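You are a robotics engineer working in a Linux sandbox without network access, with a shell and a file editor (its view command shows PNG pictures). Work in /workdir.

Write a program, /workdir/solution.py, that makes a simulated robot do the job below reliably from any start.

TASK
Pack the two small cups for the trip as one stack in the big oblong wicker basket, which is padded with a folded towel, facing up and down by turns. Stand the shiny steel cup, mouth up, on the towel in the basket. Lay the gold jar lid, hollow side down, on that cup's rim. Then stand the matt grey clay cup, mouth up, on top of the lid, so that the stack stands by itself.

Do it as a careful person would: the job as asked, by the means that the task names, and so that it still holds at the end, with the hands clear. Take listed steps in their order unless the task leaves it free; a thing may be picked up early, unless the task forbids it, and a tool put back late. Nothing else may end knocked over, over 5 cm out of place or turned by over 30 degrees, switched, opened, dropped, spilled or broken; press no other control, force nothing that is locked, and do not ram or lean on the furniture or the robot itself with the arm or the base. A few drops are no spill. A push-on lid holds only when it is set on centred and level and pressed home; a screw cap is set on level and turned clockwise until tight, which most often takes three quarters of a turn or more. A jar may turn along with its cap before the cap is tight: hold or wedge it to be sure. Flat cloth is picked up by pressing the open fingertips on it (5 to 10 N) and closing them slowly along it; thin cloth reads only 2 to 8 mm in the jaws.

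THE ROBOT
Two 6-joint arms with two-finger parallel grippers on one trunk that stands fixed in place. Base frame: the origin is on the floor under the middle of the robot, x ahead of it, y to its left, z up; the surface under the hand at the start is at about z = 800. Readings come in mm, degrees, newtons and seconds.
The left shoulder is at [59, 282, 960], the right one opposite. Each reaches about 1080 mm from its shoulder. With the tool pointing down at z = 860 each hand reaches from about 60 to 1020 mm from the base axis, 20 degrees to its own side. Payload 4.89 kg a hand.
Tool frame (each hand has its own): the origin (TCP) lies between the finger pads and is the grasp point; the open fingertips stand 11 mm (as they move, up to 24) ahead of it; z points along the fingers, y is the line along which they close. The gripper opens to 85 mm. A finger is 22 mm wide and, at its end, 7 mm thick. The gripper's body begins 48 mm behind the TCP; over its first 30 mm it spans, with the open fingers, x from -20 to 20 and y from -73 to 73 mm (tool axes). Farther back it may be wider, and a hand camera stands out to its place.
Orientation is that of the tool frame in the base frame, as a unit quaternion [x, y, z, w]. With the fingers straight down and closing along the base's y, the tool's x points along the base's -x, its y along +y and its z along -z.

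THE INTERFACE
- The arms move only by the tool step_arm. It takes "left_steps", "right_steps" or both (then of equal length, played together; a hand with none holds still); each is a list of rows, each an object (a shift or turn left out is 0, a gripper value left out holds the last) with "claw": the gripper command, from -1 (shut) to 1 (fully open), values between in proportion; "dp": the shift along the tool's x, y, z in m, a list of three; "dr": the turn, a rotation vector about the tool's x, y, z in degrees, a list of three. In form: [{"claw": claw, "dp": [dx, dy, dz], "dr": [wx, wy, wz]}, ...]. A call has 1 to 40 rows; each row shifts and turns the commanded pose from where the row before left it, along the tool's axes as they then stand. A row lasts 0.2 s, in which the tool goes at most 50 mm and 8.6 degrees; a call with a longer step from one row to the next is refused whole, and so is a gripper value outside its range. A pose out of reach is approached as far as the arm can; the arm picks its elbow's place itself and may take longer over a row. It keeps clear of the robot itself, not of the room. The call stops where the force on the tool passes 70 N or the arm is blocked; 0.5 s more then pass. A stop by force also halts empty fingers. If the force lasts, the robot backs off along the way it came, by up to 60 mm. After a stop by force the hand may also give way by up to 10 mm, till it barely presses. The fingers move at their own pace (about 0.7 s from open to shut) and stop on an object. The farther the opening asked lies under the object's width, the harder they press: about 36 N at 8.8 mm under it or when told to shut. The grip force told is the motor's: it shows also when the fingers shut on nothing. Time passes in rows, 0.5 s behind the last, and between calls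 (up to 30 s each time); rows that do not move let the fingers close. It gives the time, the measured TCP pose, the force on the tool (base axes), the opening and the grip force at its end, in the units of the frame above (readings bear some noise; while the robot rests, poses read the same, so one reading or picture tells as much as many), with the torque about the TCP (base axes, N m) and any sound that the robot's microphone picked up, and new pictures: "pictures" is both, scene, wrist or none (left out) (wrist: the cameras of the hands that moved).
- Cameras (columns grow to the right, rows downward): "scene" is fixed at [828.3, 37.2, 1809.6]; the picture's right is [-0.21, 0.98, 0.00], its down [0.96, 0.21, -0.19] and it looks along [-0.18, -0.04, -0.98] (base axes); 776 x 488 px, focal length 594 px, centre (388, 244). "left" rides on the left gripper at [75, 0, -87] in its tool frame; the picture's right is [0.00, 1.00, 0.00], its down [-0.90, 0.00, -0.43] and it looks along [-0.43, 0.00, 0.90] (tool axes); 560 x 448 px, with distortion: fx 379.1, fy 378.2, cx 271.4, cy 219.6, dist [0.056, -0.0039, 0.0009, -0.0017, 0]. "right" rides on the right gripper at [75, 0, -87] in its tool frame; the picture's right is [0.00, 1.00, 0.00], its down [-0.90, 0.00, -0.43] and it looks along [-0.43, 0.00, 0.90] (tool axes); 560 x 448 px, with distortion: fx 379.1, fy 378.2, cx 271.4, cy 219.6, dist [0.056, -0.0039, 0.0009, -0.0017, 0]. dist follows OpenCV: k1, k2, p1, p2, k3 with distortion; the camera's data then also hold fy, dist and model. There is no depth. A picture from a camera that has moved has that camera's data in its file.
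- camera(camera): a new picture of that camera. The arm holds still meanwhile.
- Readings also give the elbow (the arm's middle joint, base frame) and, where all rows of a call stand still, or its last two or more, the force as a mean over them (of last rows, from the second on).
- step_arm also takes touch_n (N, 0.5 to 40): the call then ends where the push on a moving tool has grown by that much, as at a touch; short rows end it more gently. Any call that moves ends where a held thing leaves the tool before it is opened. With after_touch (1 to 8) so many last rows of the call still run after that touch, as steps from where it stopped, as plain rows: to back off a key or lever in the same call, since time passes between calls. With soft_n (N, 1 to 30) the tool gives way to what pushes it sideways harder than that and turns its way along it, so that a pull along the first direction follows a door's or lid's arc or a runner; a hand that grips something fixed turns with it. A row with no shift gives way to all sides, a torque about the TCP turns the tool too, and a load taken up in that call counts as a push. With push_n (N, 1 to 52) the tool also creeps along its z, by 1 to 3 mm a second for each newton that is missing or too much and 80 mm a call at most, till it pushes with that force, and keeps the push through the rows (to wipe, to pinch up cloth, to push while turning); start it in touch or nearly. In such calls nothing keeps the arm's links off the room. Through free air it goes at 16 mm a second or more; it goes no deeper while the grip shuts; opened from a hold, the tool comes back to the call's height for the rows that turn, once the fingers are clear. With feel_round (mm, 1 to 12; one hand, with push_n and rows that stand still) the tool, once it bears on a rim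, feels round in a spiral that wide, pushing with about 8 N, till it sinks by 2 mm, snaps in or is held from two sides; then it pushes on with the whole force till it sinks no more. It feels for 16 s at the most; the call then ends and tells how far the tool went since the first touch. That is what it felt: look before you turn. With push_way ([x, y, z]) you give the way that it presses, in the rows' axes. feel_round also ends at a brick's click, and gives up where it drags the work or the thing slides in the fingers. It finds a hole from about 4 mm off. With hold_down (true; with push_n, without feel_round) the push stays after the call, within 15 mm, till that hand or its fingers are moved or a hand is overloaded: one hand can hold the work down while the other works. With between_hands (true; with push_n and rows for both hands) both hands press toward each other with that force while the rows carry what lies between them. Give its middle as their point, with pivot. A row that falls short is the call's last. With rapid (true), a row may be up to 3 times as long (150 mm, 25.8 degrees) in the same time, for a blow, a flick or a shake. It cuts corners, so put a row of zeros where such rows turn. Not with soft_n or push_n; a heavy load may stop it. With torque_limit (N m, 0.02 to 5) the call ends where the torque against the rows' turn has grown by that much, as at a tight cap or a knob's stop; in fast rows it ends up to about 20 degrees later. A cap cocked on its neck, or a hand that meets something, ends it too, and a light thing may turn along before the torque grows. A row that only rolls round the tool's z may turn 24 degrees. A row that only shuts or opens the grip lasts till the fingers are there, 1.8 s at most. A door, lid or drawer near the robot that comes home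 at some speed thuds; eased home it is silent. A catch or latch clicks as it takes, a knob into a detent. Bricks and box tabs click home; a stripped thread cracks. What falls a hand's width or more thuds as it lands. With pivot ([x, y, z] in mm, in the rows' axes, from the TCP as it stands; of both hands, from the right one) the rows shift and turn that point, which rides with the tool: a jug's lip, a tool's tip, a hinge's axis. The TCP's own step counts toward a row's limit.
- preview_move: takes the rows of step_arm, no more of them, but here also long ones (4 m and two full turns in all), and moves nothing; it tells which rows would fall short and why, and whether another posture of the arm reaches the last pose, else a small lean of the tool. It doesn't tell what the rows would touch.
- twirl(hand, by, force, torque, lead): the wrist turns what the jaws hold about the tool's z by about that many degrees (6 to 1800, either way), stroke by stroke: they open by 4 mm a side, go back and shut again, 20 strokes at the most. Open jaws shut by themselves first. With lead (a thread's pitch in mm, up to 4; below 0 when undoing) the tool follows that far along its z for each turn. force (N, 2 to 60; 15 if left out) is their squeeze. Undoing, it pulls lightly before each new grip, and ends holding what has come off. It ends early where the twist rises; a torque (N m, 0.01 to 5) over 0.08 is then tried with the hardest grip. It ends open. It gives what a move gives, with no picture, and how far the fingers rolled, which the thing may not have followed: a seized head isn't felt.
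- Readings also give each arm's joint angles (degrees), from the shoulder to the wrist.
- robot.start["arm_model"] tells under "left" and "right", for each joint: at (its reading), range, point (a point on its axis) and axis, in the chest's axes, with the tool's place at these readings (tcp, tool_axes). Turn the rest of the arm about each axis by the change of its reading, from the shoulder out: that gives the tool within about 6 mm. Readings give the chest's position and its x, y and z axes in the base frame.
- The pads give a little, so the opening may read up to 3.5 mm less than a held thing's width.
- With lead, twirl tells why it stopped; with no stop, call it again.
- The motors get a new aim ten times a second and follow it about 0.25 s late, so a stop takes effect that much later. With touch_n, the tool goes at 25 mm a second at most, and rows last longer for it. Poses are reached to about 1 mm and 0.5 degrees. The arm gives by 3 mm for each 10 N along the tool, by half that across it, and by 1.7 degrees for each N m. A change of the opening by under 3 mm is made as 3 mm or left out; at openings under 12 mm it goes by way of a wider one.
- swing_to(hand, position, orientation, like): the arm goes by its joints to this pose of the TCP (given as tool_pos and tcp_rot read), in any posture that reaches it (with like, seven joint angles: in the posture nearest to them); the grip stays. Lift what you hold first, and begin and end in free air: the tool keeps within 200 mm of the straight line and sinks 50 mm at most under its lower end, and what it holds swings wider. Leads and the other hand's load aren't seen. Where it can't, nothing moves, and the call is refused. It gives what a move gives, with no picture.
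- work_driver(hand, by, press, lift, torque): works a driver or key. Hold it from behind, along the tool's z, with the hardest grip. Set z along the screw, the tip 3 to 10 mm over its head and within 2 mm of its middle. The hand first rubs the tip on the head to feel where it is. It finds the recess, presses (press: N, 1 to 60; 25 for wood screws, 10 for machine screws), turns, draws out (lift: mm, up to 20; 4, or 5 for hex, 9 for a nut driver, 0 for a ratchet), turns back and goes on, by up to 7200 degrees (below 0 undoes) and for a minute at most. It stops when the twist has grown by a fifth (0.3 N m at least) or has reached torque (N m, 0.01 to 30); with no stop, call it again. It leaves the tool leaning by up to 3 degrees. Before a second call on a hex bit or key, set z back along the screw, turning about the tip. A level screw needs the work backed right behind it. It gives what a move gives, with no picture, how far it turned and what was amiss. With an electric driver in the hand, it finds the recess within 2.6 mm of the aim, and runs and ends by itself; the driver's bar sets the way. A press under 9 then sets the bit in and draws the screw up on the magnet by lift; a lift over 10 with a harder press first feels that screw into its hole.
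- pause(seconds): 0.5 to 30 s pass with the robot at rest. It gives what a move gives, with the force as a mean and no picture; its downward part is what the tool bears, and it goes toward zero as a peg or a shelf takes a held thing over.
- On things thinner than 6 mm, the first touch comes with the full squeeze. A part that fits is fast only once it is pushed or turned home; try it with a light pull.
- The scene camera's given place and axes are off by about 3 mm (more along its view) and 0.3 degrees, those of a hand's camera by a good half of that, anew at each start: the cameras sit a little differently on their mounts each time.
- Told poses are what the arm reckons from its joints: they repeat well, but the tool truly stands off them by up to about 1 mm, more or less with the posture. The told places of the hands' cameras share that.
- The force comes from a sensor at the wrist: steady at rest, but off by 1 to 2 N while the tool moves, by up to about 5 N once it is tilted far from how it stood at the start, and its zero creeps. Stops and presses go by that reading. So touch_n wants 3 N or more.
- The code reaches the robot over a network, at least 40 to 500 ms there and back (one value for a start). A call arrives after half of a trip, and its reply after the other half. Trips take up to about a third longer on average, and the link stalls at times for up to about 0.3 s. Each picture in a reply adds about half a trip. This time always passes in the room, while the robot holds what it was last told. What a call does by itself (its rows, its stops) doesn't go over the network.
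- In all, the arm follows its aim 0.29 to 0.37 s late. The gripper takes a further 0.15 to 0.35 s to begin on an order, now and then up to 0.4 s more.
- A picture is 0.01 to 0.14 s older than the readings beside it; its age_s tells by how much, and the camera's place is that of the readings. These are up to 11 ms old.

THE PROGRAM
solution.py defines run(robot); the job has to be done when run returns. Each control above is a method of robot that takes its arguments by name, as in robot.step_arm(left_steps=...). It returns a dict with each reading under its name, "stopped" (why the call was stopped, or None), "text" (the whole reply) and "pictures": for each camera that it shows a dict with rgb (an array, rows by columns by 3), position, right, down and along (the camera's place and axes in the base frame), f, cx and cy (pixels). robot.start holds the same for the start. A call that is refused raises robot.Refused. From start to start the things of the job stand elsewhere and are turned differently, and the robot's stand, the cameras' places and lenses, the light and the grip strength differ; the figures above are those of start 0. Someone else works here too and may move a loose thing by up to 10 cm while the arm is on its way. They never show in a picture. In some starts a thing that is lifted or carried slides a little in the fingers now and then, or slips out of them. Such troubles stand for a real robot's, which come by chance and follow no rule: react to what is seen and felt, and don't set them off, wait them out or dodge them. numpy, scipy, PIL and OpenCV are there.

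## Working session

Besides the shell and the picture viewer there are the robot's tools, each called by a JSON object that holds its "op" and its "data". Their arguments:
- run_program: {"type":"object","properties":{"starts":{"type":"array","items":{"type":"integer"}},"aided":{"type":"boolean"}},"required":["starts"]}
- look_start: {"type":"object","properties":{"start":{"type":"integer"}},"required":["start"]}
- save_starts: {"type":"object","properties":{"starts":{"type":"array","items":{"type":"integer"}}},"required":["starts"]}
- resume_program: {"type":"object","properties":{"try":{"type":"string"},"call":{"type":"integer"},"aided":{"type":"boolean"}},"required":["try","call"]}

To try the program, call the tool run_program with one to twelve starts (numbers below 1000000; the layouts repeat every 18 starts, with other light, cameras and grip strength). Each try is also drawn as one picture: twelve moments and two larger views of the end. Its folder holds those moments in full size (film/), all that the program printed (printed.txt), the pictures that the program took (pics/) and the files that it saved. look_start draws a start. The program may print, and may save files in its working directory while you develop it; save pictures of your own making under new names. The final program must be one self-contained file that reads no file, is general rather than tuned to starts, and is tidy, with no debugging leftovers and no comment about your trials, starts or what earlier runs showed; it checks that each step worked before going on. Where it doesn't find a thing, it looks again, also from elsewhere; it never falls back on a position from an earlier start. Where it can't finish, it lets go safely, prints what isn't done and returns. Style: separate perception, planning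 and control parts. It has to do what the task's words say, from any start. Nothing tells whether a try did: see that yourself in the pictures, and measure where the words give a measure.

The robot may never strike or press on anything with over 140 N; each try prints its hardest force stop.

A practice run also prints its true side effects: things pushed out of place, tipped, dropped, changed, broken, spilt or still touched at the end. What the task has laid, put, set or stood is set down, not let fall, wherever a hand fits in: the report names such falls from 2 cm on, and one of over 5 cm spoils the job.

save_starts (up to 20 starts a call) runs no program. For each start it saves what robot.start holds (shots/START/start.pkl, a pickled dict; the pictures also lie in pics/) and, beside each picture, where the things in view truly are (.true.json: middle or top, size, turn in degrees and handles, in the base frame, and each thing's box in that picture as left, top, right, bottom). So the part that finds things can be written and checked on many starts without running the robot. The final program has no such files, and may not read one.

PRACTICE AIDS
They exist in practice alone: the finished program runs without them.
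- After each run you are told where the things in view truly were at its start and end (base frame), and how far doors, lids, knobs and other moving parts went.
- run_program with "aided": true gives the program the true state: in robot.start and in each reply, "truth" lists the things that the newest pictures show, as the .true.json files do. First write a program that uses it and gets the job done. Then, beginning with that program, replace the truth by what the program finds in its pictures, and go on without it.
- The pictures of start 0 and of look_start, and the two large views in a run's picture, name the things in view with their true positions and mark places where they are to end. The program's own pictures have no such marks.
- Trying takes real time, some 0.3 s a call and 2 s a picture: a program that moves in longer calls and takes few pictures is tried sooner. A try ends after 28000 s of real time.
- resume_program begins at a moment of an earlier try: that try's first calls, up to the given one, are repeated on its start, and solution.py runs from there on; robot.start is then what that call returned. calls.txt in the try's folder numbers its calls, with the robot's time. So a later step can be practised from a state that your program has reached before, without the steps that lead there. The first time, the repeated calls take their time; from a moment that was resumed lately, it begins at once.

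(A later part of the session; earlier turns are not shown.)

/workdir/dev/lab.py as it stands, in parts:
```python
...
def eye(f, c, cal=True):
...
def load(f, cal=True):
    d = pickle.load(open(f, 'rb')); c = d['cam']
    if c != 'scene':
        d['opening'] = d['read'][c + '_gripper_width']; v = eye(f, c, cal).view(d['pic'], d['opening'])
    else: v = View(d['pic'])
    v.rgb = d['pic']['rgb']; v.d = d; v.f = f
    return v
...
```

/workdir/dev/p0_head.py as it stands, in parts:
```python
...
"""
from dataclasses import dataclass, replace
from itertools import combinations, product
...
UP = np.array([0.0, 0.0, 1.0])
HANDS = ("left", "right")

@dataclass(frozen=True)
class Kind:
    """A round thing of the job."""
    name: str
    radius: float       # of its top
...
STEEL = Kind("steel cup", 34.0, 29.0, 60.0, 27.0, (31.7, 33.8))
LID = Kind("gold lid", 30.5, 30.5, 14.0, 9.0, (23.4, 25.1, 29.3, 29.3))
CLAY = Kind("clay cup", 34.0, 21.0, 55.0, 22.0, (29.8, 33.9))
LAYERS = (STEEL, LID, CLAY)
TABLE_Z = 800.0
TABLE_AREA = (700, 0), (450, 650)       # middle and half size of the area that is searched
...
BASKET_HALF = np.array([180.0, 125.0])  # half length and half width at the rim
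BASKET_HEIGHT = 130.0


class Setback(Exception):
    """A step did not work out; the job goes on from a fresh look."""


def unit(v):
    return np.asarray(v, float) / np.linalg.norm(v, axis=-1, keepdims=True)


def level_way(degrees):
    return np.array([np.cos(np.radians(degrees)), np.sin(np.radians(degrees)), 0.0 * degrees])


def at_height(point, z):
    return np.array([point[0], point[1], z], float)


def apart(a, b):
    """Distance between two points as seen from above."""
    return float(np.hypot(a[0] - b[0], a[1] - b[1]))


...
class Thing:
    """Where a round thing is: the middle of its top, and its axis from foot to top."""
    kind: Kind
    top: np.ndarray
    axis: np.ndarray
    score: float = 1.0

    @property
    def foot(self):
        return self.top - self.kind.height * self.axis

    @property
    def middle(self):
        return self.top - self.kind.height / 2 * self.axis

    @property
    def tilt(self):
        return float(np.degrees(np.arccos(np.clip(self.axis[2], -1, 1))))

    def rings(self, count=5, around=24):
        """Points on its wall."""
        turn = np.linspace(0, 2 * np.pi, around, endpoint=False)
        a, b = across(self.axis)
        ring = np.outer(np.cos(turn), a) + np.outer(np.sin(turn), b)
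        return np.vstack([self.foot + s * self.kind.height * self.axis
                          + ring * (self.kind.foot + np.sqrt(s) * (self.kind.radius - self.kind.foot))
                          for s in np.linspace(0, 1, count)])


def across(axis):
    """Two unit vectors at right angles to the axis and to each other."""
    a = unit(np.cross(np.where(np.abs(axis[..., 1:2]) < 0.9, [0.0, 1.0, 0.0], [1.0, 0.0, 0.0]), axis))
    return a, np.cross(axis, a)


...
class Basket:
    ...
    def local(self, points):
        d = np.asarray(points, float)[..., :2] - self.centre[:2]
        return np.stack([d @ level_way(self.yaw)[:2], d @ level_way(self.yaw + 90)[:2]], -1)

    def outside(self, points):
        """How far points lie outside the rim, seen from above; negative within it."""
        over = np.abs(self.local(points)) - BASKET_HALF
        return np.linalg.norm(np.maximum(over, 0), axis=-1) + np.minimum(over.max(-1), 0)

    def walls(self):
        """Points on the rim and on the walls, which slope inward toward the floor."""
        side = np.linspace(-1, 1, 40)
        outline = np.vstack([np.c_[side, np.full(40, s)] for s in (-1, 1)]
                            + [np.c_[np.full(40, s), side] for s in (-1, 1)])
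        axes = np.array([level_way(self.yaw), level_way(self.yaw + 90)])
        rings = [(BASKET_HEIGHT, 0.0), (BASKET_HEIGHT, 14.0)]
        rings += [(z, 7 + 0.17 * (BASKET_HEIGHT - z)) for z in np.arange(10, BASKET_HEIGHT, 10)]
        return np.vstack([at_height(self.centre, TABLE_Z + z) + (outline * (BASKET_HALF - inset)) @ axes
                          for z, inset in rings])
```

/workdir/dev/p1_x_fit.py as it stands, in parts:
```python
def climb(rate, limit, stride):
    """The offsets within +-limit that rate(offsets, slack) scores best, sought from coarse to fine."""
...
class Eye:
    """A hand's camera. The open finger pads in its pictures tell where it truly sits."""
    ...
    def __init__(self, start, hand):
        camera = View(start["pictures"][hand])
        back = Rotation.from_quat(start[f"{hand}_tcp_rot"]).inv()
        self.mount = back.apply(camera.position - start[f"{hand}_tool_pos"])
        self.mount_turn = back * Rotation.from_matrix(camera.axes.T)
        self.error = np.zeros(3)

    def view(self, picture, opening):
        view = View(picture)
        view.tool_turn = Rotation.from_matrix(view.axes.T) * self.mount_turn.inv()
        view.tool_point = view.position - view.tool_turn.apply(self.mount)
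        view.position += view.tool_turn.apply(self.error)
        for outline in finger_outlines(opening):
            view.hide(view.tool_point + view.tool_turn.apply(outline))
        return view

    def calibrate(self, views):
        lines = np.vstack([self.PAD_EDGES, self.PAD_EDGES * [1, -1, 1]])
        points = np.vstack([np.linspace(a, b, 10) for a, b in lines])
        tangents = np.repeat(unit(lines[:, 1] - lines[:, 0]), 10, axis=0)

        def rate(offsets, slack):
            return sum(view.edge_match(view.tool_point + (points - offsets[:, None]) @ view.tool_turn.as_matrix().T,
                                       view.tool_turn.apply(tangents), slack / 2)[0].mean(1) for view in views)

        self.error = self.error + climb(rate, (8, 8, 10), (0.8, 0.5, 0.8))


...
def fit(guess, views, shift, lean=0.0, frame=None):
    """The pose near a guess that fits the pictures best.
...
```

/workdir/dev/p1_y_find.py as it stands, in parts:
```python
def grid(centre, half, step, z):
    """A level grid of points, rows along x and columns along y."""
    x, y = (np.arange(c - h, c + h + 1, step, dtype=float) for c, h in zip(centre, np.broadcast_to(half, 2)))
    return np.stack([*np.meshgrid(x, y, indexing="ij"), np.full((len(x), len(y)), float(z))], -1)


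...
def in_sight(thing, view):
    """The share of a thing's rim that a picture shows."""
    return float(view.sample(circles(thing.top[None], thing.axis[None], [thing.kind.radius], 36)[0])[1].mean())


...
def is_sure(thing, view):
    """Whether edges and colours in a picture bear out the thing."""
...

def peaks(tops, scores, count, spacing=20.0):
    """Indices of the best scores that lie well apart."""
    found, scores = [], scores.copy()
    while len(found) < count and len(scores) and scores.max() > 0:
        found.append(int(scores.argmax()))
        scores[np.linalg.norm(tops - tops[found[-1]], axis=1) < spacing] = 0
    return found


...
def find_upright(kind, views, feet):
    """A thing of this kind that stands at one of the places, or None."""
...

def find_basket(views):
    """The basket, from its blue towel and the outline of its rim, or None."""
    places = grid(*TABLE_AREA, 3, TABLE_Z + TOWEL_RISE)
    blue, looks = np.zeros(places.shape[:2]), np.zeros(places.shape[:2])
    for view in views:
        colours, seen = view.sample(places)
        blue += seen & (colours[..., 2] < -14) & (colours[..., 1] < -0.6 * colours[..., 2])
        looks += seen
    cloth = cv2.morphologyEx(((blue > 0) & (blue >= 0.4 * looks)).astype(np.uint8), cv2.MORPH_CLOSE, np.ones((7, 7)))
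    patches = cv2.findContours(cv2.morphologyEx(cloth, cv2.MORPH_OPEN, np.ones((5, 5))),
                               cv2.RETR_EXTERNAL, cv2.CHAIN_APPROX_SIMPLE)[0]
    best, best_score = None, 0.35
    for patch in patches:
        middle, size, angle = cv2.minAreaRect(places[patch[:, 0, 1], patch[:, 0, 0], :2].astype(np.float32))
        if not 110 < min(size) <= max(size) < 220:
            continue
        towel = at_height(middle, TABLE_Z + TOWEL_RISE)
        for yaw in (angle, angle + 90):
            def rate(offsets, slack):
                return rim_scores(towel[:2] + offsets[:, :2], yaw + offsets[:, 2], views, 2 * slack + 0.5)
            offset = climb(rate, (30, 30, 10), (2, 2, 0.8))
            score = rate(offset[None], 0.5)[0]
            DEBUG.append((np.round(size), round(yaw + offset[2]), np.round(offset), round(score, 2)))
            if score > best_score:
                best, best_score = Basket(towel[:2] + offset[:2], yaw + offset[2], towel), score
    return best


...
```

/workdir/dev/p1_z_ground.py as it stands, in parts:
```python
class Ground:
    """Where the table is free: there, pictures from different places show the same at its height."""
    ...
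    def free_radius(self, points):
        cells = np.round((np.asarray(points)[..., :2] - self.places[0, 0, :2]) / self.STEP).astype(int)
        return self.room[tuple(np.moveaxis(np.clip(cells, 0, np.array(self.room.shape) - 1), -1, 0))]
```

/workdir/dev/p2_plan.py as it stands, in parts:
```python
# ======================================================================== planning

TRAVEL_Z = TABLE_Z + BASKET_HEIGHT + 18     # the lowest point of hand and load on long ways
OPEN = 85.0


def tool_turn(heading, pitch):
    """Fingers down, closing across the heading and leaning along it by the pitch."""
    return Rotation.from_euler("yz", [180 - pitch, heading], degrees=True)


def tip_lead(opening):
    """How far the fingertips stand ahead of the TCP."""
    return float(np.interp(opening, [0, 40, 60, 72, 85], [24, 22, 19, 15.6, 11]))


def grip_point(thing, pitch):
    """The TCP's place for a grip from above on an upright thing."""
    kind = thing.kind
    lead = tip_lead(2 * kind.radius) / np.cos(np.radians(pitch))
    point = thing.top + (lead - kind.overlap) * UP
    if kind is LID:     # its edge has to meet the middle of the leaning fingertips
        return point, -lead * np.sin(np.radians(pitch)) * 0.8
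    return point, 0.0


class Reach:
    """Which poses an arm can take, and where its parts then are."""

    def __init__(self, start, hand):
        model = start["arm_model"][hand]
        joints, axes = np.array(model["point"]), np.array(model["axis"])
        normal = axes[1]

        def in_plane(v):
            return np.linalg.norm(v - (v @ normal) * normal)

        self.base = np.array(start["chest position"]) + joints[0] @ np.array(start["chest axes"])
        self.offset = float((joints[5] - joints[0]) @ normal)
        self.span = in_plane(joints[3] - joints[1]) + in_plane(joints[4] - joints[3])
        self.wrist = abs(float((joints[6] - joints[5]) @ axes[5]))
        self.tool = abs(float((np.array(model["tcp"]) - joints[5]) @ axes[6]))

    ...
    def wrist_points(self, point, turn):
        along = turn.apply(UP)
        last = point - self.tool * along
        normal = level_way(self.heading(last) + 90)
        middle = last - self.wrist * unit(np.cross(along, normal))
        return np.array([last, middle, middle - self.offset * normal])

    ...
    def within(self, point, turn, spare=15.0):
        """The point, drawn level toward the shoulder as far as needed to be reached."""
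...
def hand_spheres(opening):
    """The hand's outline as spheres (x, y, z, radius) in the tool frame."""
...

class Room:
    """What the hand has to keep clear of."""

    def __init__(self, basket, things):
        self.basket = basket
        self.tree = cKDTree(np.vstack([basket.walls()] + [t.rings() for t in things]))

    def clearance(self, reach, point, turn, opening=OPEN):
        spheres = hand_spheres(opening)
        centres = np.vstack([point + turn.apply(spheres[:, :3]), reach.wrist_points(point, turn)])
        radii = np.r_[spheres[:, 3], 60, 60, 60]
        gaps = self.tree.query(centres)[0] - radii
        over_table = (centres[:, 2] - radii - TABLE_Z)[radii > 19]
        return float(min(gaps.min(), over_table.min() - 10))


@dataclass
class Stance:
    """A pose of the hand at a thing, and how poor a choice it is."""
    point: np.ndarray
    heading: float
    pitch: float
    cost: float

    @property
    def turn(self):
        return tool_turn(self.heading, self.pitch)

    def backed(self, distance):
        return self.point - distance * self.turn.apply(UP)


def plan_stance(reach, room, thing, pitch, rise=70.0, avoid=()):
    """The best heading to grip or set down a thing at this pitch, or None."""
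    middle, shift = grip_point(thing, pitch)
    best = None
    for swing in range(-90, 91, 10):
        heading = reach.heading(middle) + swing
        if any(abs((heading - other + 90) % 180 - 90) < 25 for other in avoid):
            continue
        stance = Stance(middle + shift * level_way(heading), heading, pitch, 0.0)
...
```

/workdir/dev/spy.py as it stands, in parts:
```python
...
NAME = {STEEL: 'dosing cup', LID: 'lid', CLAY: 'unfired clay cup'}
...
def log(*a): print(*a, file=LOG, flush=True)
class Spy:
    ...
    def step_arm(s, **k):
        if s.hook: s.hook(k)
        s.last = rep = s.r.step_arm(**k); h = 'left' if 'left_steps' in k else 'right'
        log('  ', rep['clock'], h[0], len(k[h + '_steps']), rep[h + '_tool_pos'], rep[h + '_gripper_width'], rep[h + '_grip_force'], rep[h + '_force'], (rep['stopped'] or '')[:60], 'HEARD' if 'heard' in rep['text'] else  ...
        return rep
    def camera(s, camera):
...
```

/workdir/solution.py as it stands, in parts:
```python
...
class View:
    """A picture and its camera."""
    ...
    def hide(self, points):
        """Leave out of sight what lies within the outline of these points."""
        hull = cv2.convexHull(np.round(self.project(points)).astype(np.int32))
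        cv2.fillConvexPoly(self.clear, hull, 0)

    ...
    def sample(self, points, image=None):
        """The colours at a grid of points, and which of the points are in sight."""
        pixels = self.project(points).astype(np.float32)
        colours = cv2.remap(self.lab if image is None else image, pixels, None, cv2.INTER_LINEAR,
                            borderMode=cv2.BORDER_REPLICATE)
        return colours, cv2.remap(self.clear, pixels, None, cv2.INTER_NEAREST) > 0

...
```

View /workdir/tmp/a.png

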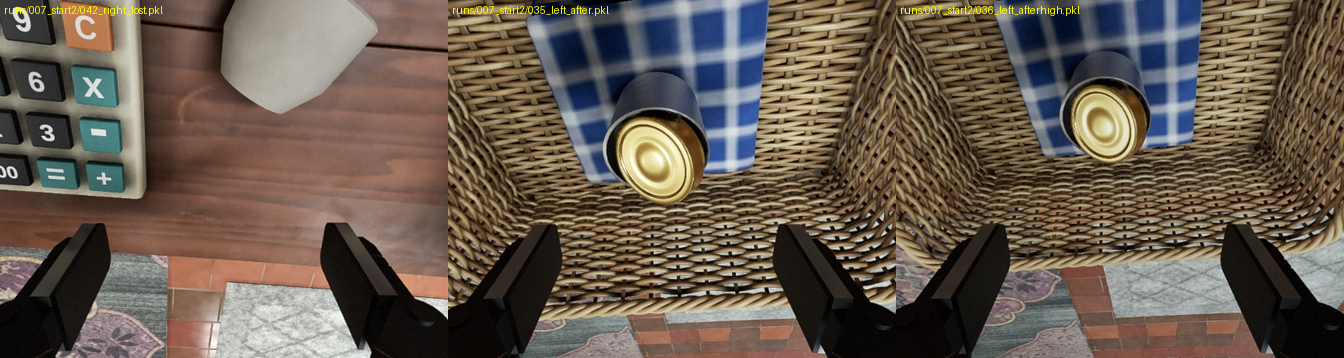

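```bash
cd /workdir && python3 - <<'E'
s=open('dev/p0_head.py').read()
s=s.replace('''    def rings(self''','''    @property
    def lowest(self):
        lean = np.sin(np.radians(self.tilt))
        return min(self.foot[2] - lean * self.kind.foot, self.top[2] - lean * self.kind.radius)

    @property
    def lying(self):
        return self.tilt > 60

    @property
    def tipped(self):
        return self.kind is LID and self.tilt > 7

    def moved(self, turn, shift):
        return replace(self, top=turn.apply(self.top) + shift, axis=turn.apply(self.axis))

    def rings(self''')
s=s.replace('''def at_height(''','''def bearing(way):
    return float(np.degrees(np.arctan2(way[1], way[0])))


def wrapped(degrees):
    return (degrees + 180) % 360 - 180


def at_height(''')
s=s.replace('''def across(axis):''','''def standing(kind, foot):
    return Thing(kind, foot + kind.height * UP, UP)


def across(axis):''')
s=s.replace('''BASKET_HEIGHT = 130.0
''','''BASKET_HEIGHT = 130.0
BASKET_FLOOR = 7.0
TOWEL_HALF = 80.0
OPEN = 85.0                             # the gripper's widest opening
''')
s=s.replace('''

@dataclass
class Thing:''','''

def tip_lead(opening):
    """How far the fingertips stand ahead of the TCP."""
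    return float(np.interp(opening, [0, 40, 60, 72, 85], [24, 22, 19, 15.6, 11]))


@dataclass
class Thing:''')
s=s.replace('''    def walls(self):''','''    def floor(self, points):
        """The height of the towel, the basket's floor or the table at these points."""
        on_towel = np.abs(self.local(points + at_height(self.centre[:2] - self.towel[:2], 0))).max(-1) < TOWEL_HALF
        return np.where(on_towel, self.towel[2], TABLE_Z + BASKET_FLOOR * (self.outside(points) < -20))

    def walls(self):''')
open('dev/p0_head.py','w').write(s)

s=open('dev/p1_x_fit.py').read()
i=s.index('        self.mount = back'); j=s.index('        for outline in finger')
s=s[:i]+'''        self.mount = back.apply(camera.position - start[f"{hand}_tool_pos"])
        self.mount_turn = back * Rotation.from_matrix(camera.axes.T)
        self.error = np.zeros(3)

    def view(self, picture, opening, tool_point=None):
        view = View(picture)
        view.tool_turn = Rotation.from_matrix(view.axes.T) * self.mount_turn.inv()
        view.tool_point = view.position - view.tool_turn.apply(self.mount) if tool_point is None else tool_point
        view.position = view.tool_point + view.tool_turn.apply(self.mount + self.error)
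'''+s[j:]
s=s.replace('''        self.error = self.error + climb(rate, (8, 8, 10), (0.8, 0.5, 0.8))
''','''        error = climb(rate, (8, 8, 10), (0.8, 0.5, 0.8))
        if rate(error[None], 0.2)[0] > 0.9 * len(views):
            self.error = self.error + error
            for view in views:
                view.position = view.position + view.tool_turn.apply(error)
''')
open('dev/p1_x_fit.py','w').write(s)

s=open('dev/p1_y_find.py').read()
s=s.replace('''def peaks(''','''def track(guess, view, shift, lean=0.0, frame=None):
    """A known thing near where it is expected, or None if the picture does not show it there."""
    thing = fit(guess, [view], shift, lean, frame)
    sight = in_sight(thing, view)
    DEBUG.append((thing, sight))
    return thing if sight > 0.3 and thing.score > 0.62 * min(1.0, sight / 0.7) else None


def is_other_cup(thing, view):
    if thing.kind is LID or is_sure(thing, view):
        return False
    return is_sure(fit(replace(thing, kind=CLAY if thing.kind is STEEL else STEEL), [view], 6), view)


def peaks(''')
s=s.replace('''def find_basket(''','''def find_lying(kind, views, feet):
    return None


def find_lid_on(cup, view):
    """The lid on a cup's rim, or sunk or tipped into its mouth, or None."""
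    guesses = [Thing(LID, cup.top + 12 * UP, UP)]
    for heading in range(0, 360, 60):
        axis = unit(UP + 0.5 * level_way(heading))
        guesses += [Thing(LID, cup.top + 5 * UP + 7 * axis, axis), standing(LID, cup.top + 10 * level_way(heading))]
    lid = max((fit(guess, [view], 5, 16 if guess.tipped else 8) for guess in guesses), key=lambda lid: lid.score)
    return lid if is_sure(lid, view) else None


def is_blue(colours):
    return (colours[..., 2] < -14) & (colours[..., 1] < -0.6 * colours[..., 2])


def shows_towel(view, basket):
    """Whether the towel still lies where it was seen."""
    places = grid(basket.towel[:2], 170, 4, basket.towel[2])
    colours, seen = view.sample(places)
    out = np.abs(basket.local(places + at_height(basket.centre[:2] - basket.towel[:2], 0))).max(-1) - TOWEL_HALF
    inner, outer = (is_blue(colours)[seen & part].sum() / max((seen & part).sum(), 50) for part in (out < -10, out > 20))
    DEBUG.append((inner, outer))
    return inner > 0.25 and outer < 0.03


def find_basket(''').replace("blue += seen & (colours[..., 2] < -14) & (colours[..., 1] < -0.6 * colours[..., 2])","blue += seen & is_blue(colours)")
open('dev/p1_y_find.py','w').write(s)

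s=open('dev/p2_plan.py').read()
reach=s[s.index('class Reach:'):s.index('class Room:')]
reach=reach.replace("        model = start[","        self.side = hand\n        model = start[")
s='''# ======================================================================== planning

RIM_CLEAR_Z = TABLE_Z + BASKET_HEIGHT + 22  # a load's lowest point on ways over the basket
TABLE_CLEAR_Z = TABLE_Z + 80                # and on ways over the table
EMPTY_Z = 990.0                             # the TCP's least height on an empty hand's ways
HOVER = 70.0                                # how far from a thing the hand begins its approach

# The lid is a little narrower than the steel cup's mouth and sinks in when centred.
# Laid this far to one side, it rests level on the rim.
LID_OFFSET = 9.4


def tool_turn(heading, pitch):
    """Fingers down, closing across the heading and leaning along it by the pitch."""
    return Rotation.from_euler("yz", [180 - pitch, heading], degrees=True)


def grip_point(thing, heading, pitch):
    """The TCP's place for a grip on a thing."""
    kind, lean = thing.kind, np.radians(pitch)
    lead = tip_lead(2 * kind.radius)
    if thing.lying or abs(pitch) > 45:
        return thing.top - 20 * thing.axis
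    if thing.tipped:
        return thing.middle + (lead - 2) * UP
    if kind is LID:     # its edge has to meet the middle of the leaning fingertips
        tips = thing.top - (kind.overlap - 0.1 * pitch) * UP
        return tips + lead * (np.cos(lean) * UP - np.sin(lean) * level_way(heading))
    return thing.top + (lead / np.cos(lean) - kind.overlap) * UP


'''+reach+'''class Room:
    """What the hand has to keep clear of."""

    def __init__(self, basket, ground, things):
        self.ground = ground
        self.tree = cKDTree(np.vstack([basket.walls()] + [thing.rings() for thing in things]))

    def check(self, reach, point, turn):
        """The hand's gap to what is known, and how deep it dips where unknown things may stand."""
        spheres = hand_spheres(OPEN)
        centres = np.vstack([point + turn.apply(spheres[:, :3]), reach.wrist_points(point, turn)])
        radii = np.r_[spheres[:, 3], 60, 60, 60]
        gaps = self.tree.query(centres)[0] - radii
        heights = centres[:, 2] - radii - TABLE_Z
        over_things = self.ground.free_radius(centres) < np.minimum(radii, 25) / 2
        dip = (np.clip(1 - heights / np.where(radii > 19, 120, 60), 0, 1) * over_things).sum()
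        return float(min(gaps.min(), heights[radii > 19].min() - 10)), float(dip)


class Scene:
    """What is known of the basket, the table and the three things."""

    def __init__(self, basket, ground):
        self.basket, self.ground = basket, ground
        self.loose = {}
        self.stack = []
        self.lid_offset = LID_OFFSET

    def room(self, thing):
        others = [*self.loose.values(), *self.stack]
        return Room(self.basket, self.ground, [other for other in others if apart(other.top, thing.top) > 30])

    def feet(self, centre, half):
        """The places in an area where a thing may have come to rest."""
        places = grid(centre[:2], half, 3, TABLE_Z)
        places[..., 2] = self.basket.floor(places)
        on_stack = [grid(layer.top[:2], 24, 3, layer.top[2]) for layer in self.stack[1:]]
        return np.vstack([part.reshape(-1, 3) for part in [places] + on_stack])

    def next_layer(self, heading=0.0):
        """Where the next thing belongs, for a hand with this heading."""
        kind = LAYERS[len(self.stack)]
        if kind is STEEL:
            return standing(kind, self.basket.towel)
        if kind is LID:     # along the jaws, where its place in the hand is surest
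            return standing(kind, self.stack[0].top + self.lid_offset * level_way(heading + 90))
        cup, lid = self.stack   # the clay cup's weight belongs on the lid's well borne side
        offset = apart(lid.top, cup.top)
        lean = max(0.0, 6 - offset / 2) if offset > 4 else 0.0
        return standing(kind, lid.top + lean * level_way(bearing(lid.top - cup.top)))

    def spots(self, thing, count=6):
        """Free places on the table to put a thing down, the best first."""
        places = self.ground.places[::5, ::5].reshape(-1, 3)
        free = self.ground.free_radius(places)
        for other in self.loose.values():
            free = np.minimum(free, np.linalg.norm((places - other.middle)[:, :2], axis=1) - 50)
        merit = np.minimum(free, 75) - 0.05 * np.linalg.norm(places - thing.top, axis=1) + 100
        usable = (free > thing.kind.radius + 4) & (self.basket.outside(places) > 60)
        return [standing(thing.kind, places[i]) for i in peaks(places, merit * usable, count, 40)]

    def clear_height(self, start, end):
        """How high a load's lowest point has to be on a way."""
        way = np.linspace(start, end, 20)
        return RIM_CLEAR_Z if self.basket.outside(way).min() < 70 else TABLE_CLEAR_Z


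@dataclass
class Stance:
    """A pose of the hand at a thing, and how poor a choice it is."""
    point: np.ndarray
    heading: float
    pitch: float
    cost: float = 0.0

    @property
    def turn(self):
        return tool_turn(self.heading, self.pitch)

    def backed(self, distance):
        return self.point - distance * self.turn.apply(UP)


@dataclass
class Carry:
    """One hand's way to take a thing and put it down as the target."""
    side: str
    take: Stance
    put: Stance
    target: Thing
    stacks: bool = False

    @property
    def cost(self):
        return self.take.cost + self.put.cost


def cheapest(choices):
    return min(filter(None, choices), key=lambda choice: choice.cost, default=None)


def rated(reach, room, stance, rise):
    """The stance with its cost, or None if the hand cannot get to it."""
    turn, swing = stance.turn, abs(wrapped(stance.heading - reach.heading(stance.point)))
    poses = [stance.point + 12 * UP, stance.backed(rise / 2), stance.backed(rise)]
    spare = min(reach.spare(point, turn) for point in poses)
    if spare < 8 or swing > 160:
        return None
    gaps, dips = zip(*(room.check(reach, point, turn) for point in [stance.point] + poses[1:]))
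    if min(gaps) < 3:
        return None
    return replace(stance, cost=abs(stance.pitch) + 0.08 * swing + 1.5 * max(0, 22 - min(gaps))
                   + 0.6 * max(0, 30 - spare) + 2 * dips[0])


def plan_stance(reach, room, thing, pitch, avoid=()):
    """The best stance for gripping or setting down a thing at this pitch, or None."""
    if thing.lying:     # the camera has to face the mouth
        headings = [bearing(-thing.axis)]
    elif thing.tipped:  # the jaws have to close along the line that it tipped about
        headings = [bearing(thing.axis), bearing(-thing.axis)]
    else:
        widest = 90 if pitch > -45 else 150
        headings = [heading for heading in reach.heading(thing.top) + np.arange(-widest, widest + 1, 10)
                    if all(abs(wrapped(2 * (heading - other))) > 50 for other in avoid)]
    rise = max(HOVER, RIM_CLEAR_Z - thing.foot[2]) if thing.foot[2] > TABLE_Z + 20 and not thing.lying else HOVER
    return cheapest(rated(reach, room, Stance(grip_point(thing, heading, pitch), heading, pitch), rise)
                    for heading in headings)


def plan_carry(reach, scene, thing, target, max_pitch, avoid=()):
    """The best way for one hand to bring a thing to the target, or None.

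    An upright thing keeps the hand's pitch; a lying cup is turned upright about the jaws' line.
    """
    rooms, best = (scene.room(thing), scene.room(target)), None
    for pitch in range(0, max_pitch + 1, 5):
        if best and not thing.lying and 2 * pitch > best.cost:
            break
        take = plan_stance(reach, rooms[0], thing, pitch, avoid)
        put = take and plan_stance(reach, rooms[1], target, pitch - thing.tilt * thing.lying)
        if put and thing.lying:
            put.cost += abs(put.pitch)
        best = cheapest([best, put and Carry(reach.side, take, put, target)])
    return best


def plan_step(reaches, scene, thing, avoid):
    """Carry a thing onto the stack if one hand can; else to a free spot from where one can."""
    def to(target, start=thing, max_pitch=20, avoid=avoid):
        return cheapest(plan_carry(reach, scene, start, target, max_pitch, avoid) for reach in reaches)

    layer = scene.next_layer()
    direct = not (thing.lying or thing.tipped) and to(layer)
    if direct:
        return replace(direct, stacks=True)
    for spot in scene.spots(thing):
        relay = to(spot, max_pitch=10 if thing.tipped else 30 if thing.kind is LID else 45)
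        if relay and to(layer, spot, avoid=()):
            return relay
    return None


def plan_look(reach, point, swing=0.0, pitch=-10.0):
    """A pose from which the hand's camera has the point well in sight."""
    turn = tool_turn(reach.heading(point) + swing, pitch)
    place = point - turn.apply([-105.0, 0.0, 190.0])
    return reach.within(at_height(place, max(place[2], EMPTY_Z + 10)), turn), turn


def placing_turn(held):
    """The small turn that sets a held thing upright."""
    if held.tilt < 3 or held.tipped:
        return Rotation.identity()
    return Rotation.from_rotvec(held.tilt * unit(np.cross(held.axis, UP)), degrees=True)


'''
open('dev/p2_plan.py','w').write(s)
E
cat > dev/p3_ctrl.py <<'E'
# ======================================================================== control

class Hand:
    """One arm, moved to poses in the base frame."""

    def __init__(self, robot, side):
        self.robot, self.side = robot, side
        self.outward = 1 if side == "left" else -1
        self.reach, self.eye = Reach(robot.start, side), Eye(robot.start, side)
        self.reading = robot.start
        self.point, self.turn = self.measured()     # the commanded pose, from which rows count
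        self.asked = OPEN
        self.load = None                            # the held thing, in the tool frame

    def measured(self):
        return (np.array(self.reading[f"{self.side}_tool_pos"], float),
                Rotation.from_quat(self.reading[f"{self.side}_tcp_rot"]))

    @property
    def opening(self):
        return float(self.reading[f"{self.side}_gripper_width"])

    @property
    def holds(self):
        return self.load is not None and self.opening > self.asked + 1.5

    @property
    def held(self):
        return self.load.moved(self.turn, self.point)

    @property
    def tips_z(self):
        """The height of the fingertips' lowest corner."""
        corners = [(x, y * (self.opening / 2 + 4), tip_lead(self.opening)) for x in (-8, 8) for y in (-1, 1)]
        return float(self.point[2] + self.turn.apply(corners)[:, 2].min())

    def play(self, rows, **options):
        try:
            self.reading = self.robot.step_arm(**{f"{self.side}_steps": rows}, **options)
        except self.robot.Refused as refusal:
            return f"refused: {refusal}"
        return self.reading["stopped"]

    def swing(self, point, turn):
        """How far the hand is turned from its arm's plane."""
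        return wrapped(bearing(turn.apply([0.0, 1.0, 0.0])) - 90 - self.reach.heading(point))

    def rows_to(self, point, turn, pace):
        """Rows along a straight line, turning the way round that the wrist allows."""
        way = point - self.point
        yaw = (self.swing(point, turn) + self.reach.heading(point)
               - self.swing(self.point, self.turn) - self.reach.heading(self.point))
        lean = ((Rotation.from_euler("z", yaw, degrees=True) * self.turn).inv() * turn).as_rotvec(degrees=True)
        count = int(np.ceil(max(1, np.linalg.norm(way) / pace, np.hypot(yaw, np.linalg.norm(lean)) / min(6, pace / 5))))
        turns = [Rotation.from_euler("z", share * yaw, degrees=True) * self.turn
                 * Rotation.from_rotvec(share * lean, degrees=True) for share in np.linspace(0, 1, count + 1)]
        return [{"dp": (a.inv().apply(way) / count / 1000).tolist(), "dr": (a.inv() * b).as_rotvec(degrees=True).tolist()}
                for a, b in zip(turns, turns[1:])]

    def move(self, point, turn=None, pace=40.0, touch=None):
        """Go to a pose, `pace` mm a row. Gives why it stopped early, or None."""
        turn = self.turn if turn is None else turn
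        rows, stopped = self.rows_to(point, turn, pace), None
        for i in range(0, len(rows), 40):
            stopped = stopped or self.play(rows[i:i + 40], **({"touch_n": touch} if touch else {}))
        reached, turned = self.measured()
        off = max(np.linalg.norm(reached - point), 2 * np.degrees((turned.inv() * turn).magnitude()))
        self.point, self.turn = (reached, turned) if stopped or off > 2.5 else (np.array(point, float), turn)
        if self.load and not self.holds:
            raise Setback(f"the {self.load.kind.name} slipped from the {self.side} hand")
        return stopped or ("fell short" if off > 10 else None)

    def go(self, point, turn=None, pace=40.0, touch=None):
        stopped = self.move(point, turn, pace, touch)
        if stopped:
            raise Setback(f"the {self.side} hand did not get there: {stopped}")

    def rise(self, height, pace=25.0):
        if self.point[2] < height - 1:
            self.go(self.reach.within(at_height(self.point, height), self.turn), pace=pace)

    def travel(self, point, turn, height=EMPTY_Z):
        """Rise to a height and cross over to above the point."""
        self.rise(height)
        self.go(self.reach.within(at_height(point, max(height, point[2])), turn), turn, 25 if self.load else 45)

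    def park(self):
        place = np.array([480.0, 400.0 * self.outward, 1130.0])
        if np.linalg.norm(self.point - place) > 20:
            self.travel(place, tool_turn(0, 0))

    def set_opening(self, opening):
        self.asked = opening
        self.play([{"claw": 2 * opening / OPEN - 1}])
        self.play([{}])

    def grip(self, thing):
        width = 2 * thing.kind.radius
        self.set_opening(width - 8)
        self.carry(thing)
        if not self.holds or self.opening > width + 4:
            self.release()
            raise Setback(f"the grip on the {thing.kind.name} failed")

    def carry(self, thing):
        back = self.turn.inv()
        self.load = thing.moved(back, -back.apply(self.point))

    def release(self):
        self.load = None
        self.set_opening(OPEN)

    def look(self):
        return self.eye.view(self.robot.camera(camera=self.side)["pictures"][self.side], self.opening, self.point)

    def look_at(self, point, swing=0.0, pitch=-10.0):
        self.travel(*plan_look(self.reach, point, swing, pitch))
        return self.look()

    def look_at_load(self):
        """See how the held thing sits now. Gives the picture with that thing blanked out."""
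        view, frame = self.look(), self.turn.as_matrix().T
        seen = track(self.held, view, (5, 2, 18), 8, frame) or track(self.held, view, (12, 3, 20), 25, frame)
        if seen:
            self.carry(seen)
        view.hide(self.held.rings())
        return view


E
cat > dev/p4_job.py <<'E'
class Job:
    """Builds the stack step by step, and after a setback goes on from a fresh look."""

    ROUNDS = 30
    SURVEY = ((600, 330), (860, 330), (860, 90), (600, 90))
    SIDE_LOOKS = ((70, 15), (0, 15), (-70, 15), (0, -50))

    def __init__(self, robot):
        self.robot = robot
        self.hands = {side: Hand(robot, side) for side in HANDS}
        self.scene = None
        self.last_seen = {}
        self.avoid = []         # headings at which the fingers met something
        self.doubt = False      # whether the stack has to be looked at again

    def run(self):
        """Gives None when the stack stands, else what is not done."""
        trouble = None
        for _ in range(self.ROUNDS):
            try:
                if self.advance():
                    return None
            except Setback as setback:
                trouble = setback
                print(f"Setback: {setback}")
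            except Stuck as stuck:
                trouble = stuck
                break
        self.let_go()
        left = LAYERS[len(self.scene.stack) if self.scene else 0:] or LAYERS
        return f"{trouble}; not in place: {', '.join(kind.name for kind in left)}"

    def advance(self):
        """Do the next step. Gives whether the job is done."""
        for hand in self.hands.values():
            self.free(hand)
        if self.scene is None:
            self.survey()
        scene = self.scene
        if self.doubt:
            self.check_stack()
        if len(scene.stack) == len(LAYERS):
            for hand in self.hands.values():
                hand.park()
            return True
        kind = LAYERS[len(scene.stack)]
        thing = scene.loose.pop(kind, None) or self.seek(kind)
        self.last_seen[kind] = thing.middle
        plan = plan_step([hand.reach for hand in self.hands.values()], scene, thing, self.avoid)
        DEBUG.append(('PLAN', thing, plan))
        if plan is None and not self.avoid:
            raise Stuck(f"no hand can get at the {kind.name}")
        if plan is None:
            self.avoid = []
            raise Setback(f"the {kind.name} is hard to get at")
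        hand = self.use(plan.side)
        self.pick(hand, thing, plan.take)
        if plan.stacks:
            self.stack_up(hand, plan.put)
        else:
            self.put_down(hand, plan.target, plan.put)
        return False

    def use(self, side):
        for other in self.hands.values():
            if other.side != side:
                other.park()
        return self.hands[side]

    def nearest(self, point):
        """The hand that has most reach to spare at a point."""
        return self.use(min(self.hands.values(), key=lambda hand: apart(hand.reach.base, point)).side)

    # ---- looking

    def look_over_table(self):
        views = []
        for side in reversed(HANDS):
            hand, own = self.use(side), []
            for x, y in self.SURVEY:
                hand.travel(np.array([x, y * hand.outward, 1130.0]), tool_turn(0, -10))
                own.append(hand.look())
            hand.eye.calibrate(own)
            views += own
        return views

    def survey(self):
        views = self.look_over_table()
        basket = find_basket(views) or find_basket(views + [View(self.robot.camera(camera="scene")["pictures"]["scene"])])
        if basket is None:
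            raise Setback("the basket is not in sight")
        self.scene = Scene(basket, Ground(views))
        for kind in LAYERS:
            thing = find_upright(kind, views, self.scene.feet(*TABLE_AREA))
            if thing:
                self.scene.loose[kind] = thing

    def seek(self, kind):
        """Look for a thing where it was last, then from all sides, then all over the table."""
        scene, views = self.scene, []
        if kind in self.last_seen:
            point = at_height(self.last_seen[kind], TABLE_Z + 40)
            hand, feet = self.nearest(point), scene.feet(point, 200)
            views = [hand.look_at(point)]
            thing = kind is LID and apart(point, scene.stack[0].top) < 150 and find_lid_on(scene.stack[0], views[0])
            thing = thing or find_upright(kind, views, feet)
            if thing:
                return thing
            views += [hand.look_at(point, *angles) for angles in self.SIDE_LOOKS]
            thing = find_upright(kind, views, feet) or find_lying(kind, views, feet)
            if thing:
                return thing
        views, feet = self.look_over_table(), scene.feet(*TABLE_AREA)
        thing = find_upright(kind, views, feet) or find_lying(kind, views, feet)
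        if thing is None:
            raise Stuck(f"the {kind.name} is not to be found")
        return thing

    def check_stack(self):
        """Keep the layers that still stand as they should."""
        stack = self.scene.stack
        if stack:
            view = self.nearest(stack[-1].top).look_at(stack[-1].top)
            while stack:
                seen = track(replace(stack[-1], axis=UP), view, (12, 12, 3), 8)
                if seen and seen.tilt < 7:
                    stack[-1] = seen
                    break
                fallen = stack.pop()
                self.last_seen[fallen.kind] = fallen.middle
        self.doubt = False

    # ---- handling

    def pick(self, hand, thing, stance):
        """Close in on a thing, looking again at each stage, and grip it."""
        name, point, along = thing.kind.name, stance.point, stance.turn.apply(UP)
        hand.travel(stance.backed(HOVER), stance.turn)
        hand.go(stance.backed(HOVER), pace=20)
        for distance, shift in ((HOVER, 10), (40.0, 5), (0.0, 4)):
            goal = point - distance * along
            if distance < HOVER and hand.move(goal, pace=5, touch=4) and np.linalg.norm(hand.point - goal) > 3:
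                self.avoid.append(stance.heading)
                hand.move(point - HOVER * along, pace=15)
                raise Setback(f"the fingers met something on their way to the {name}")
            view = hand.look()
            seen = track(thing, view, (shift, shift, 3), 8 if thing.tilt else 0)
            if seen is None or (distance == HOVER and not thing.lying and is_other_cup(seen, view)):
                hand.move(point - HOVER * along, pace=15)
                raise Setback(f"the {name} is no longer where it was seen")
            point, thing = point + seen.middle - thing.middle, seen
        if np.linalg.norm(point - hand.point) > 1.5:
            hand.move(point, pace=3, touch=4)
        hand.grip(thing)
        self.avoid = []

    def bring(self, hand, stance):
        """Lift the load straight up and carry it to above a stance."""
        held = hand.held
        clear = RIM_CLEAR_Z + 30 if held.lying else self.scene.clear_height(hand.point, stance.point)
        hand.go(hand.point + 12 * UP, pace=6)
        hand.travel(stance.point, stance.turn, clear + hand.point[2] - min(hand.held.lowest, hand.tips_z))

    def lower(self, hand, aim, tolerance):
        """Lower the load until it is felt to stand as aim(view) asks, let go and back off."""
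        name, touched, blocked = hand.load.kind.name, False, 0
        for _ in range(9):
            view = hand.look_at_load()
            held, fix = hand.held, placing_turn(hand.held)
            target = aim(view if not touched else None)
            gap = min(held.lowest, hand.tips_z) - target.foot[2]
            miss = apart(held.middle, target.middle)
            if touched and abs(gap) < 4 and miss < 2 * tolerance:
                hand.release()
                hand.go(hand.point - HOVER * hand.turn.apply(UP), pace=15)
                return
            blocked += touched and gap >= 4
            if gap < -8 or blocked > 2:
                break
            over = at_height(target.middle, held.middle[2] - gap) + fix.apply(hand.point - held.middle)
            if gap > 35 or fix.magnitude() > 0 and not touched and held.tilt > 5:
                touched = bool(hand.move(hand.reach.within(over + 25 * UP, fix * hand.turn, 3), fix * hand.turn, 10, 4))
                continue
            if miss > tolerance / 3:
                if gap < 8:
                    hand.go(hand.point + (8 - gap) * UP, pace=4)
                hand.go(at_height(over, hand.point[2]), pace=4)
            touched = bool(hand.move(at_height(hand.point, over[2] - 10), pace=1.5, touch=3))
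        raise Setback(f"the {name} did not come to stand where it should")

    def put_down(self, hand, target, stance):
        """Put the load on the table."""
        self.bring(hand, stance)
        self.last_seen[target.kind] = target.middle
        self.lower(hand, lambda view: target, 5.0)
        seen = track(target, hand.look(), (10, 10, 3))
        if seen:
            self.scene.loose[target.kind] = seen

    def stack_up(self, hand, stance):
        """Put the load on the towel or on the stack, and see that it stays."""
        scene, kind = self.scene, hand.load.kind

        def aim(view):
            if kind is LID and (hand.held.tipped or hand.tips_z < hand.held.lowest + 0.5):
                raise Setback("the lid has shifted too far in the fingers")
            if view and scene.stack and hand.held.lowest > scene.stack[-1].top[2] + 15:
                base = track(scene.stack[-1], view, (6, 6, 2))
                if base is None:
                    raise Setback(f"the {scene.stack[-1].kind.name} is no longer in its place")
                scene.stack[-1] = replace(scene.stack[-1], top=at_height(base.top, scene.stack[-1].top[2]))
            elif view and kind is STEEL and hand.held.lowest > RIM_CLEAR_Z - 30 and not shows_towel(view, scene.basket):
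                self.basket_moved = True
                raise Setback("the towel is no longer in its place")
            return scene.next_layer(stance.heading)

        self.doubt = True
        self.bring(hand, stance)
        self.lower(hand, aim, 0.8 if kind is LID else 2.0)
        target, view = scene.next_layer(stance.heading), hand.look()
        self.last_seen[kind] = target.middle
        seen = find_lid_on(scene.stack[0], view) if kind is LID else track(target, view, (8, 8, 4), 8)
        DEBUG.append(('PUT', target, seen, scene.stack[-1:]))
        if seen and seen.tipped:
            scene.loose[kind] = seen
            scene.lid_offset = min(scene.lid_offset + 1.5, 13.0)
            raise Setback("the lid tipped into the cup's mouth")
        if seen is None or seen.tilt > 7:
            raise Setback(f"the {kind.name} did not stay as it was put")
        scene.stack.append(seen)
        self.doubt = kind is CLAY

    def free(self, hand):
        """After a setback, put aside what the hand still holds, and open it."""
        if hand.holds:
            held = hand.held
            self.last_seen[held.kind] = held.middle
            pitch = np.degrees(np.arcsin(np.clip(-(placing_turn(held) * hand.turn).apply([1.0, 0, 0])[2], -1, 1)))
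            for spot in self.scene.spots(held):
                stance = plan_stance(hand.reach, self.scene.room(spot), spot, pitch)
                if stance:
                    return self.put_down(hand, spot, stance)
            raise Stuck(f"there is no place to put the {held.kind.name} down")
        if hand.load:
            self.last_seen[hand.load.kind] = hand.held.middle
            hand.release()
            self.robot.pause(seconds=2)

    def let_go(self):
        """Set down what is held right where it is, and clear the hands away."""
        for hand in self.hands.values():
            with suppress(Setback):
                if hand.holds:
                    hand.move(hand.point - (hand.held.lowest - TABLE_Z + 10) * UP, pace=3, touch=4)
            hand.release()
            with suppress(Setback):
                hand.park()


def run(robot):
    undone = Job(robot).run()
    print(f"Not done: {undone}" if undone else "The stack stands in the basket.")
E
python3 - <<'E'
s=open('/workdir/dev/p0_head.py').read()
s=s.replace('from dataclasses','from contextlib import suppress\nfrom dataclasses').replace('''

def unit(v)''','''

class Stuck(Exception):
    """The job cannot be finished."""


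def unit(v)''')
open('/workdir/dev/p0_head.py','w').write(s)
E
cat > dev/h0.py <<'E'
class Dbg(list):
    def append(s, x):
        def f(o):
            if isinstance(o, Thing): return f'<{o.kind.name[:5]} {np.round(o.top, 1)} t{o.tilt:.0f}@{bearing(o.axis):.0f} s{o.score:.2f}>'
            if isinstance(o, Carry): return f'{o.side} take h{o.take.heading:.0f} p{o.take.pitch:.0f} c{o.take.cost:.0f} put h{o.put.heading:.0f} p{o.put.pitch:.0f} c{o.put.cost:.0f} {f(o.target)} {o.stacks}'
            if isinstance(o, (list, tuple)): return ' '.join(f(i) for i in o)
            if isinstance(o, View): return ''
            return f'{o:.2f}' if isinstance(o, float) else str(o)
        if not isinstance(x[-1], View): log('     D', f(x))
DEBUG = Dbg(); _print = print
def print(*a): _print(*a); log('!!!!', *a)
_run = run
def prepare(spy, job): pass
def run(robot):
    spy = Spy(robot); job = Job(spy); prepare(spy, job); undone = job.run(); print(undone or 'done')
    log('EYE', [h.eye.error for h in job.hands.values()])
    for h in job.hands.values(): np.save(f'eye_{h.side}.npy', h.eye.error)
    spy.tag = 'end'; spy.camera('scene')
E
cat > dev/mk.sh <<'E'
#!/bin/bash
cd /workdir; cat dev/p[0-4]_*.py dev/spy.py dev/h0.py "$@" > solution.py; python3 -m py_compile solution.py
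E
chmod +x dev/mk.sh; dev/mk.sh
cat > tmp/t.py <<'E'
exec(open('dev/lab.py').read())
for s in (5,7,11,14,15,17):
    vs=[load(f) for f in sorted(glob.glob(f'runs/010_start{s}/*survey.pkl'))]; st=pickle.load(open(f'shots/{s}/start.pkl','rb'))
    sc=Scene(find_basket(vs),Ground(vs)); T=vs[-1].d['truth']; R=[Reach(st,h) for h in HANDS]
    for k in LAYERS: sc.loose[k]=standing(k,at_height(T[NAME[k]]['centre'],800))
    for k in LAYERS:
        t=sc.loose.pop(k); t0=time.time()
        for _ in range(3):
            o=plan_step(R,sc,t,[]); print(s,k.name[:5],o and f'{o.side} take h{o.take.heading:.0f} p{o.take.pitch:.0f} c{o.take.cost:.0f} put h{o.put.heading:.0f} p{o.put.pitch:.0f} c{o.put.cost:.0f} {o.target.top.round()}',round(time.time()-t0,1))
            if not o or o.stacks: break
            t=o.target
        sc.stack.append(sc.next_layer())
E
python3 tmp/t.py
```

```text
5 steel left take h-24 p20 c43 put h-57 p20 c24 [847. 184. 885.] 0.1
5 gold  left take h55 p0 c31 put h-7 p0 c0 [847. 193. 899.] 0.2
5 clay  right take h6 p0 c2 put h15 p0 c0 [ 680. -110.  855.] 0.3
5 clay  left take h-31 p0 c0 put h-7 p0 c0 [847. 195. 954.] 0.4
7 steel right take h42 p15 c21 put h16 p15 c15 [ 680. -100.  860.] 0.3
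7 steel left take h-30 p5 c5 put h-7 p5 c6 [896. 188. 885.] 0.4
7 gold  left take h16 p15 c31 put h-6 p15 c15 [896. 198. 899.] 0.2
7 clay  right take h5 p5 c17 put h16 p5 c5 [ 680. -100.  855.] 0.3
7 clay  left take h-30 p5 c5 put h-6 p5 c5 [896. 199. 954.] 0.4
11 steel left take h-35 p10 c24 put h-38 p10 c12 [798. 184. 885.] 0.2
11 gold  left take h43 p0 c23 put h-7 p0 c0 [798. 193. 899.] 0.2
11 clay  right take h6 p20 c23 put h32 p20 c27 [798. 195. 954.] 0.1
14 steel right take h39 p10 c18 put h12 p10 c10 [ 690. -150.  860.] 0.3
14 steel left take h-33 p5 c5 put h-10 p5 c7 [896. 138. 885.] 0.4
14 gold  left take h13 p20 c41 put h-9 p20 c20 [896. 147. 899.] 0.2
14 clay  right take h2 p5 c11 put h12 p5 c5 [ 690. -150.  855.] 0.3
14 clay  left take h-33 p5 c5 put h-9 p5 c11 [896. 148. 954.] 0.4
15 steel left take h-32 p5 c19 put h-4 p5 c5 [799. 236. 885.] 0.1
15 gold  left take h56 p0 c16 put h-3 p0 c0 [799. 246. 899.] 0.2
15 clay  left take h-28 p20 c28 put h-3 p20 c20 [799. 247. 954.] 0.1
17 steel right take h40 p10 c15 put h38 p10 c14 [798. 131. 885.] 0.1
17 gold  left take h50 p0 c18 put h-11 p0 c0 [798. 141. 899.] 0.1
17 clay  right take h3 p15 c19 put h29 p15 c15 [798. 142. 954.] 0.1
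```

```bash
cd /workdir && python3 - <<'E'
s=open('dev/p4_job.py').read()
i=s.index('        stack = self.scene.stack\n'); j=s.index('    # ---- handling')
s=s[:i]+'''        stack, basket = self.scene.stack, self.scene.basket
        point = stack[-1].top if stack else basket.towel
        view = self.nearest(point).look_at(point)
        while stack:
            seen = track(replace(stack[-1], axis=UP), view, (12, 12, 3), 8)
            if seen and seen.tilt < 7:
                stack[-1] = seen
                break
            fallen = stack.pop()
            self.last_seen[fallen.kind] = fallen.middle
        if not stack and not shows_towel(view, basket):
            self.survey()
        self.doubt = False

'''+s[j:]
s=s.replace("                self.basket_moved = True\n","")
s=s.replace('''        scene = self.scene
        if self.doubt:
            self.check_stack()
''','''        if self.doubt:
            self.check_stack()
        scene = self.scene
''')
open('dev/p4_job.py','w').write(s)
E
dev/mk.sh
```

```text
(no output)
```

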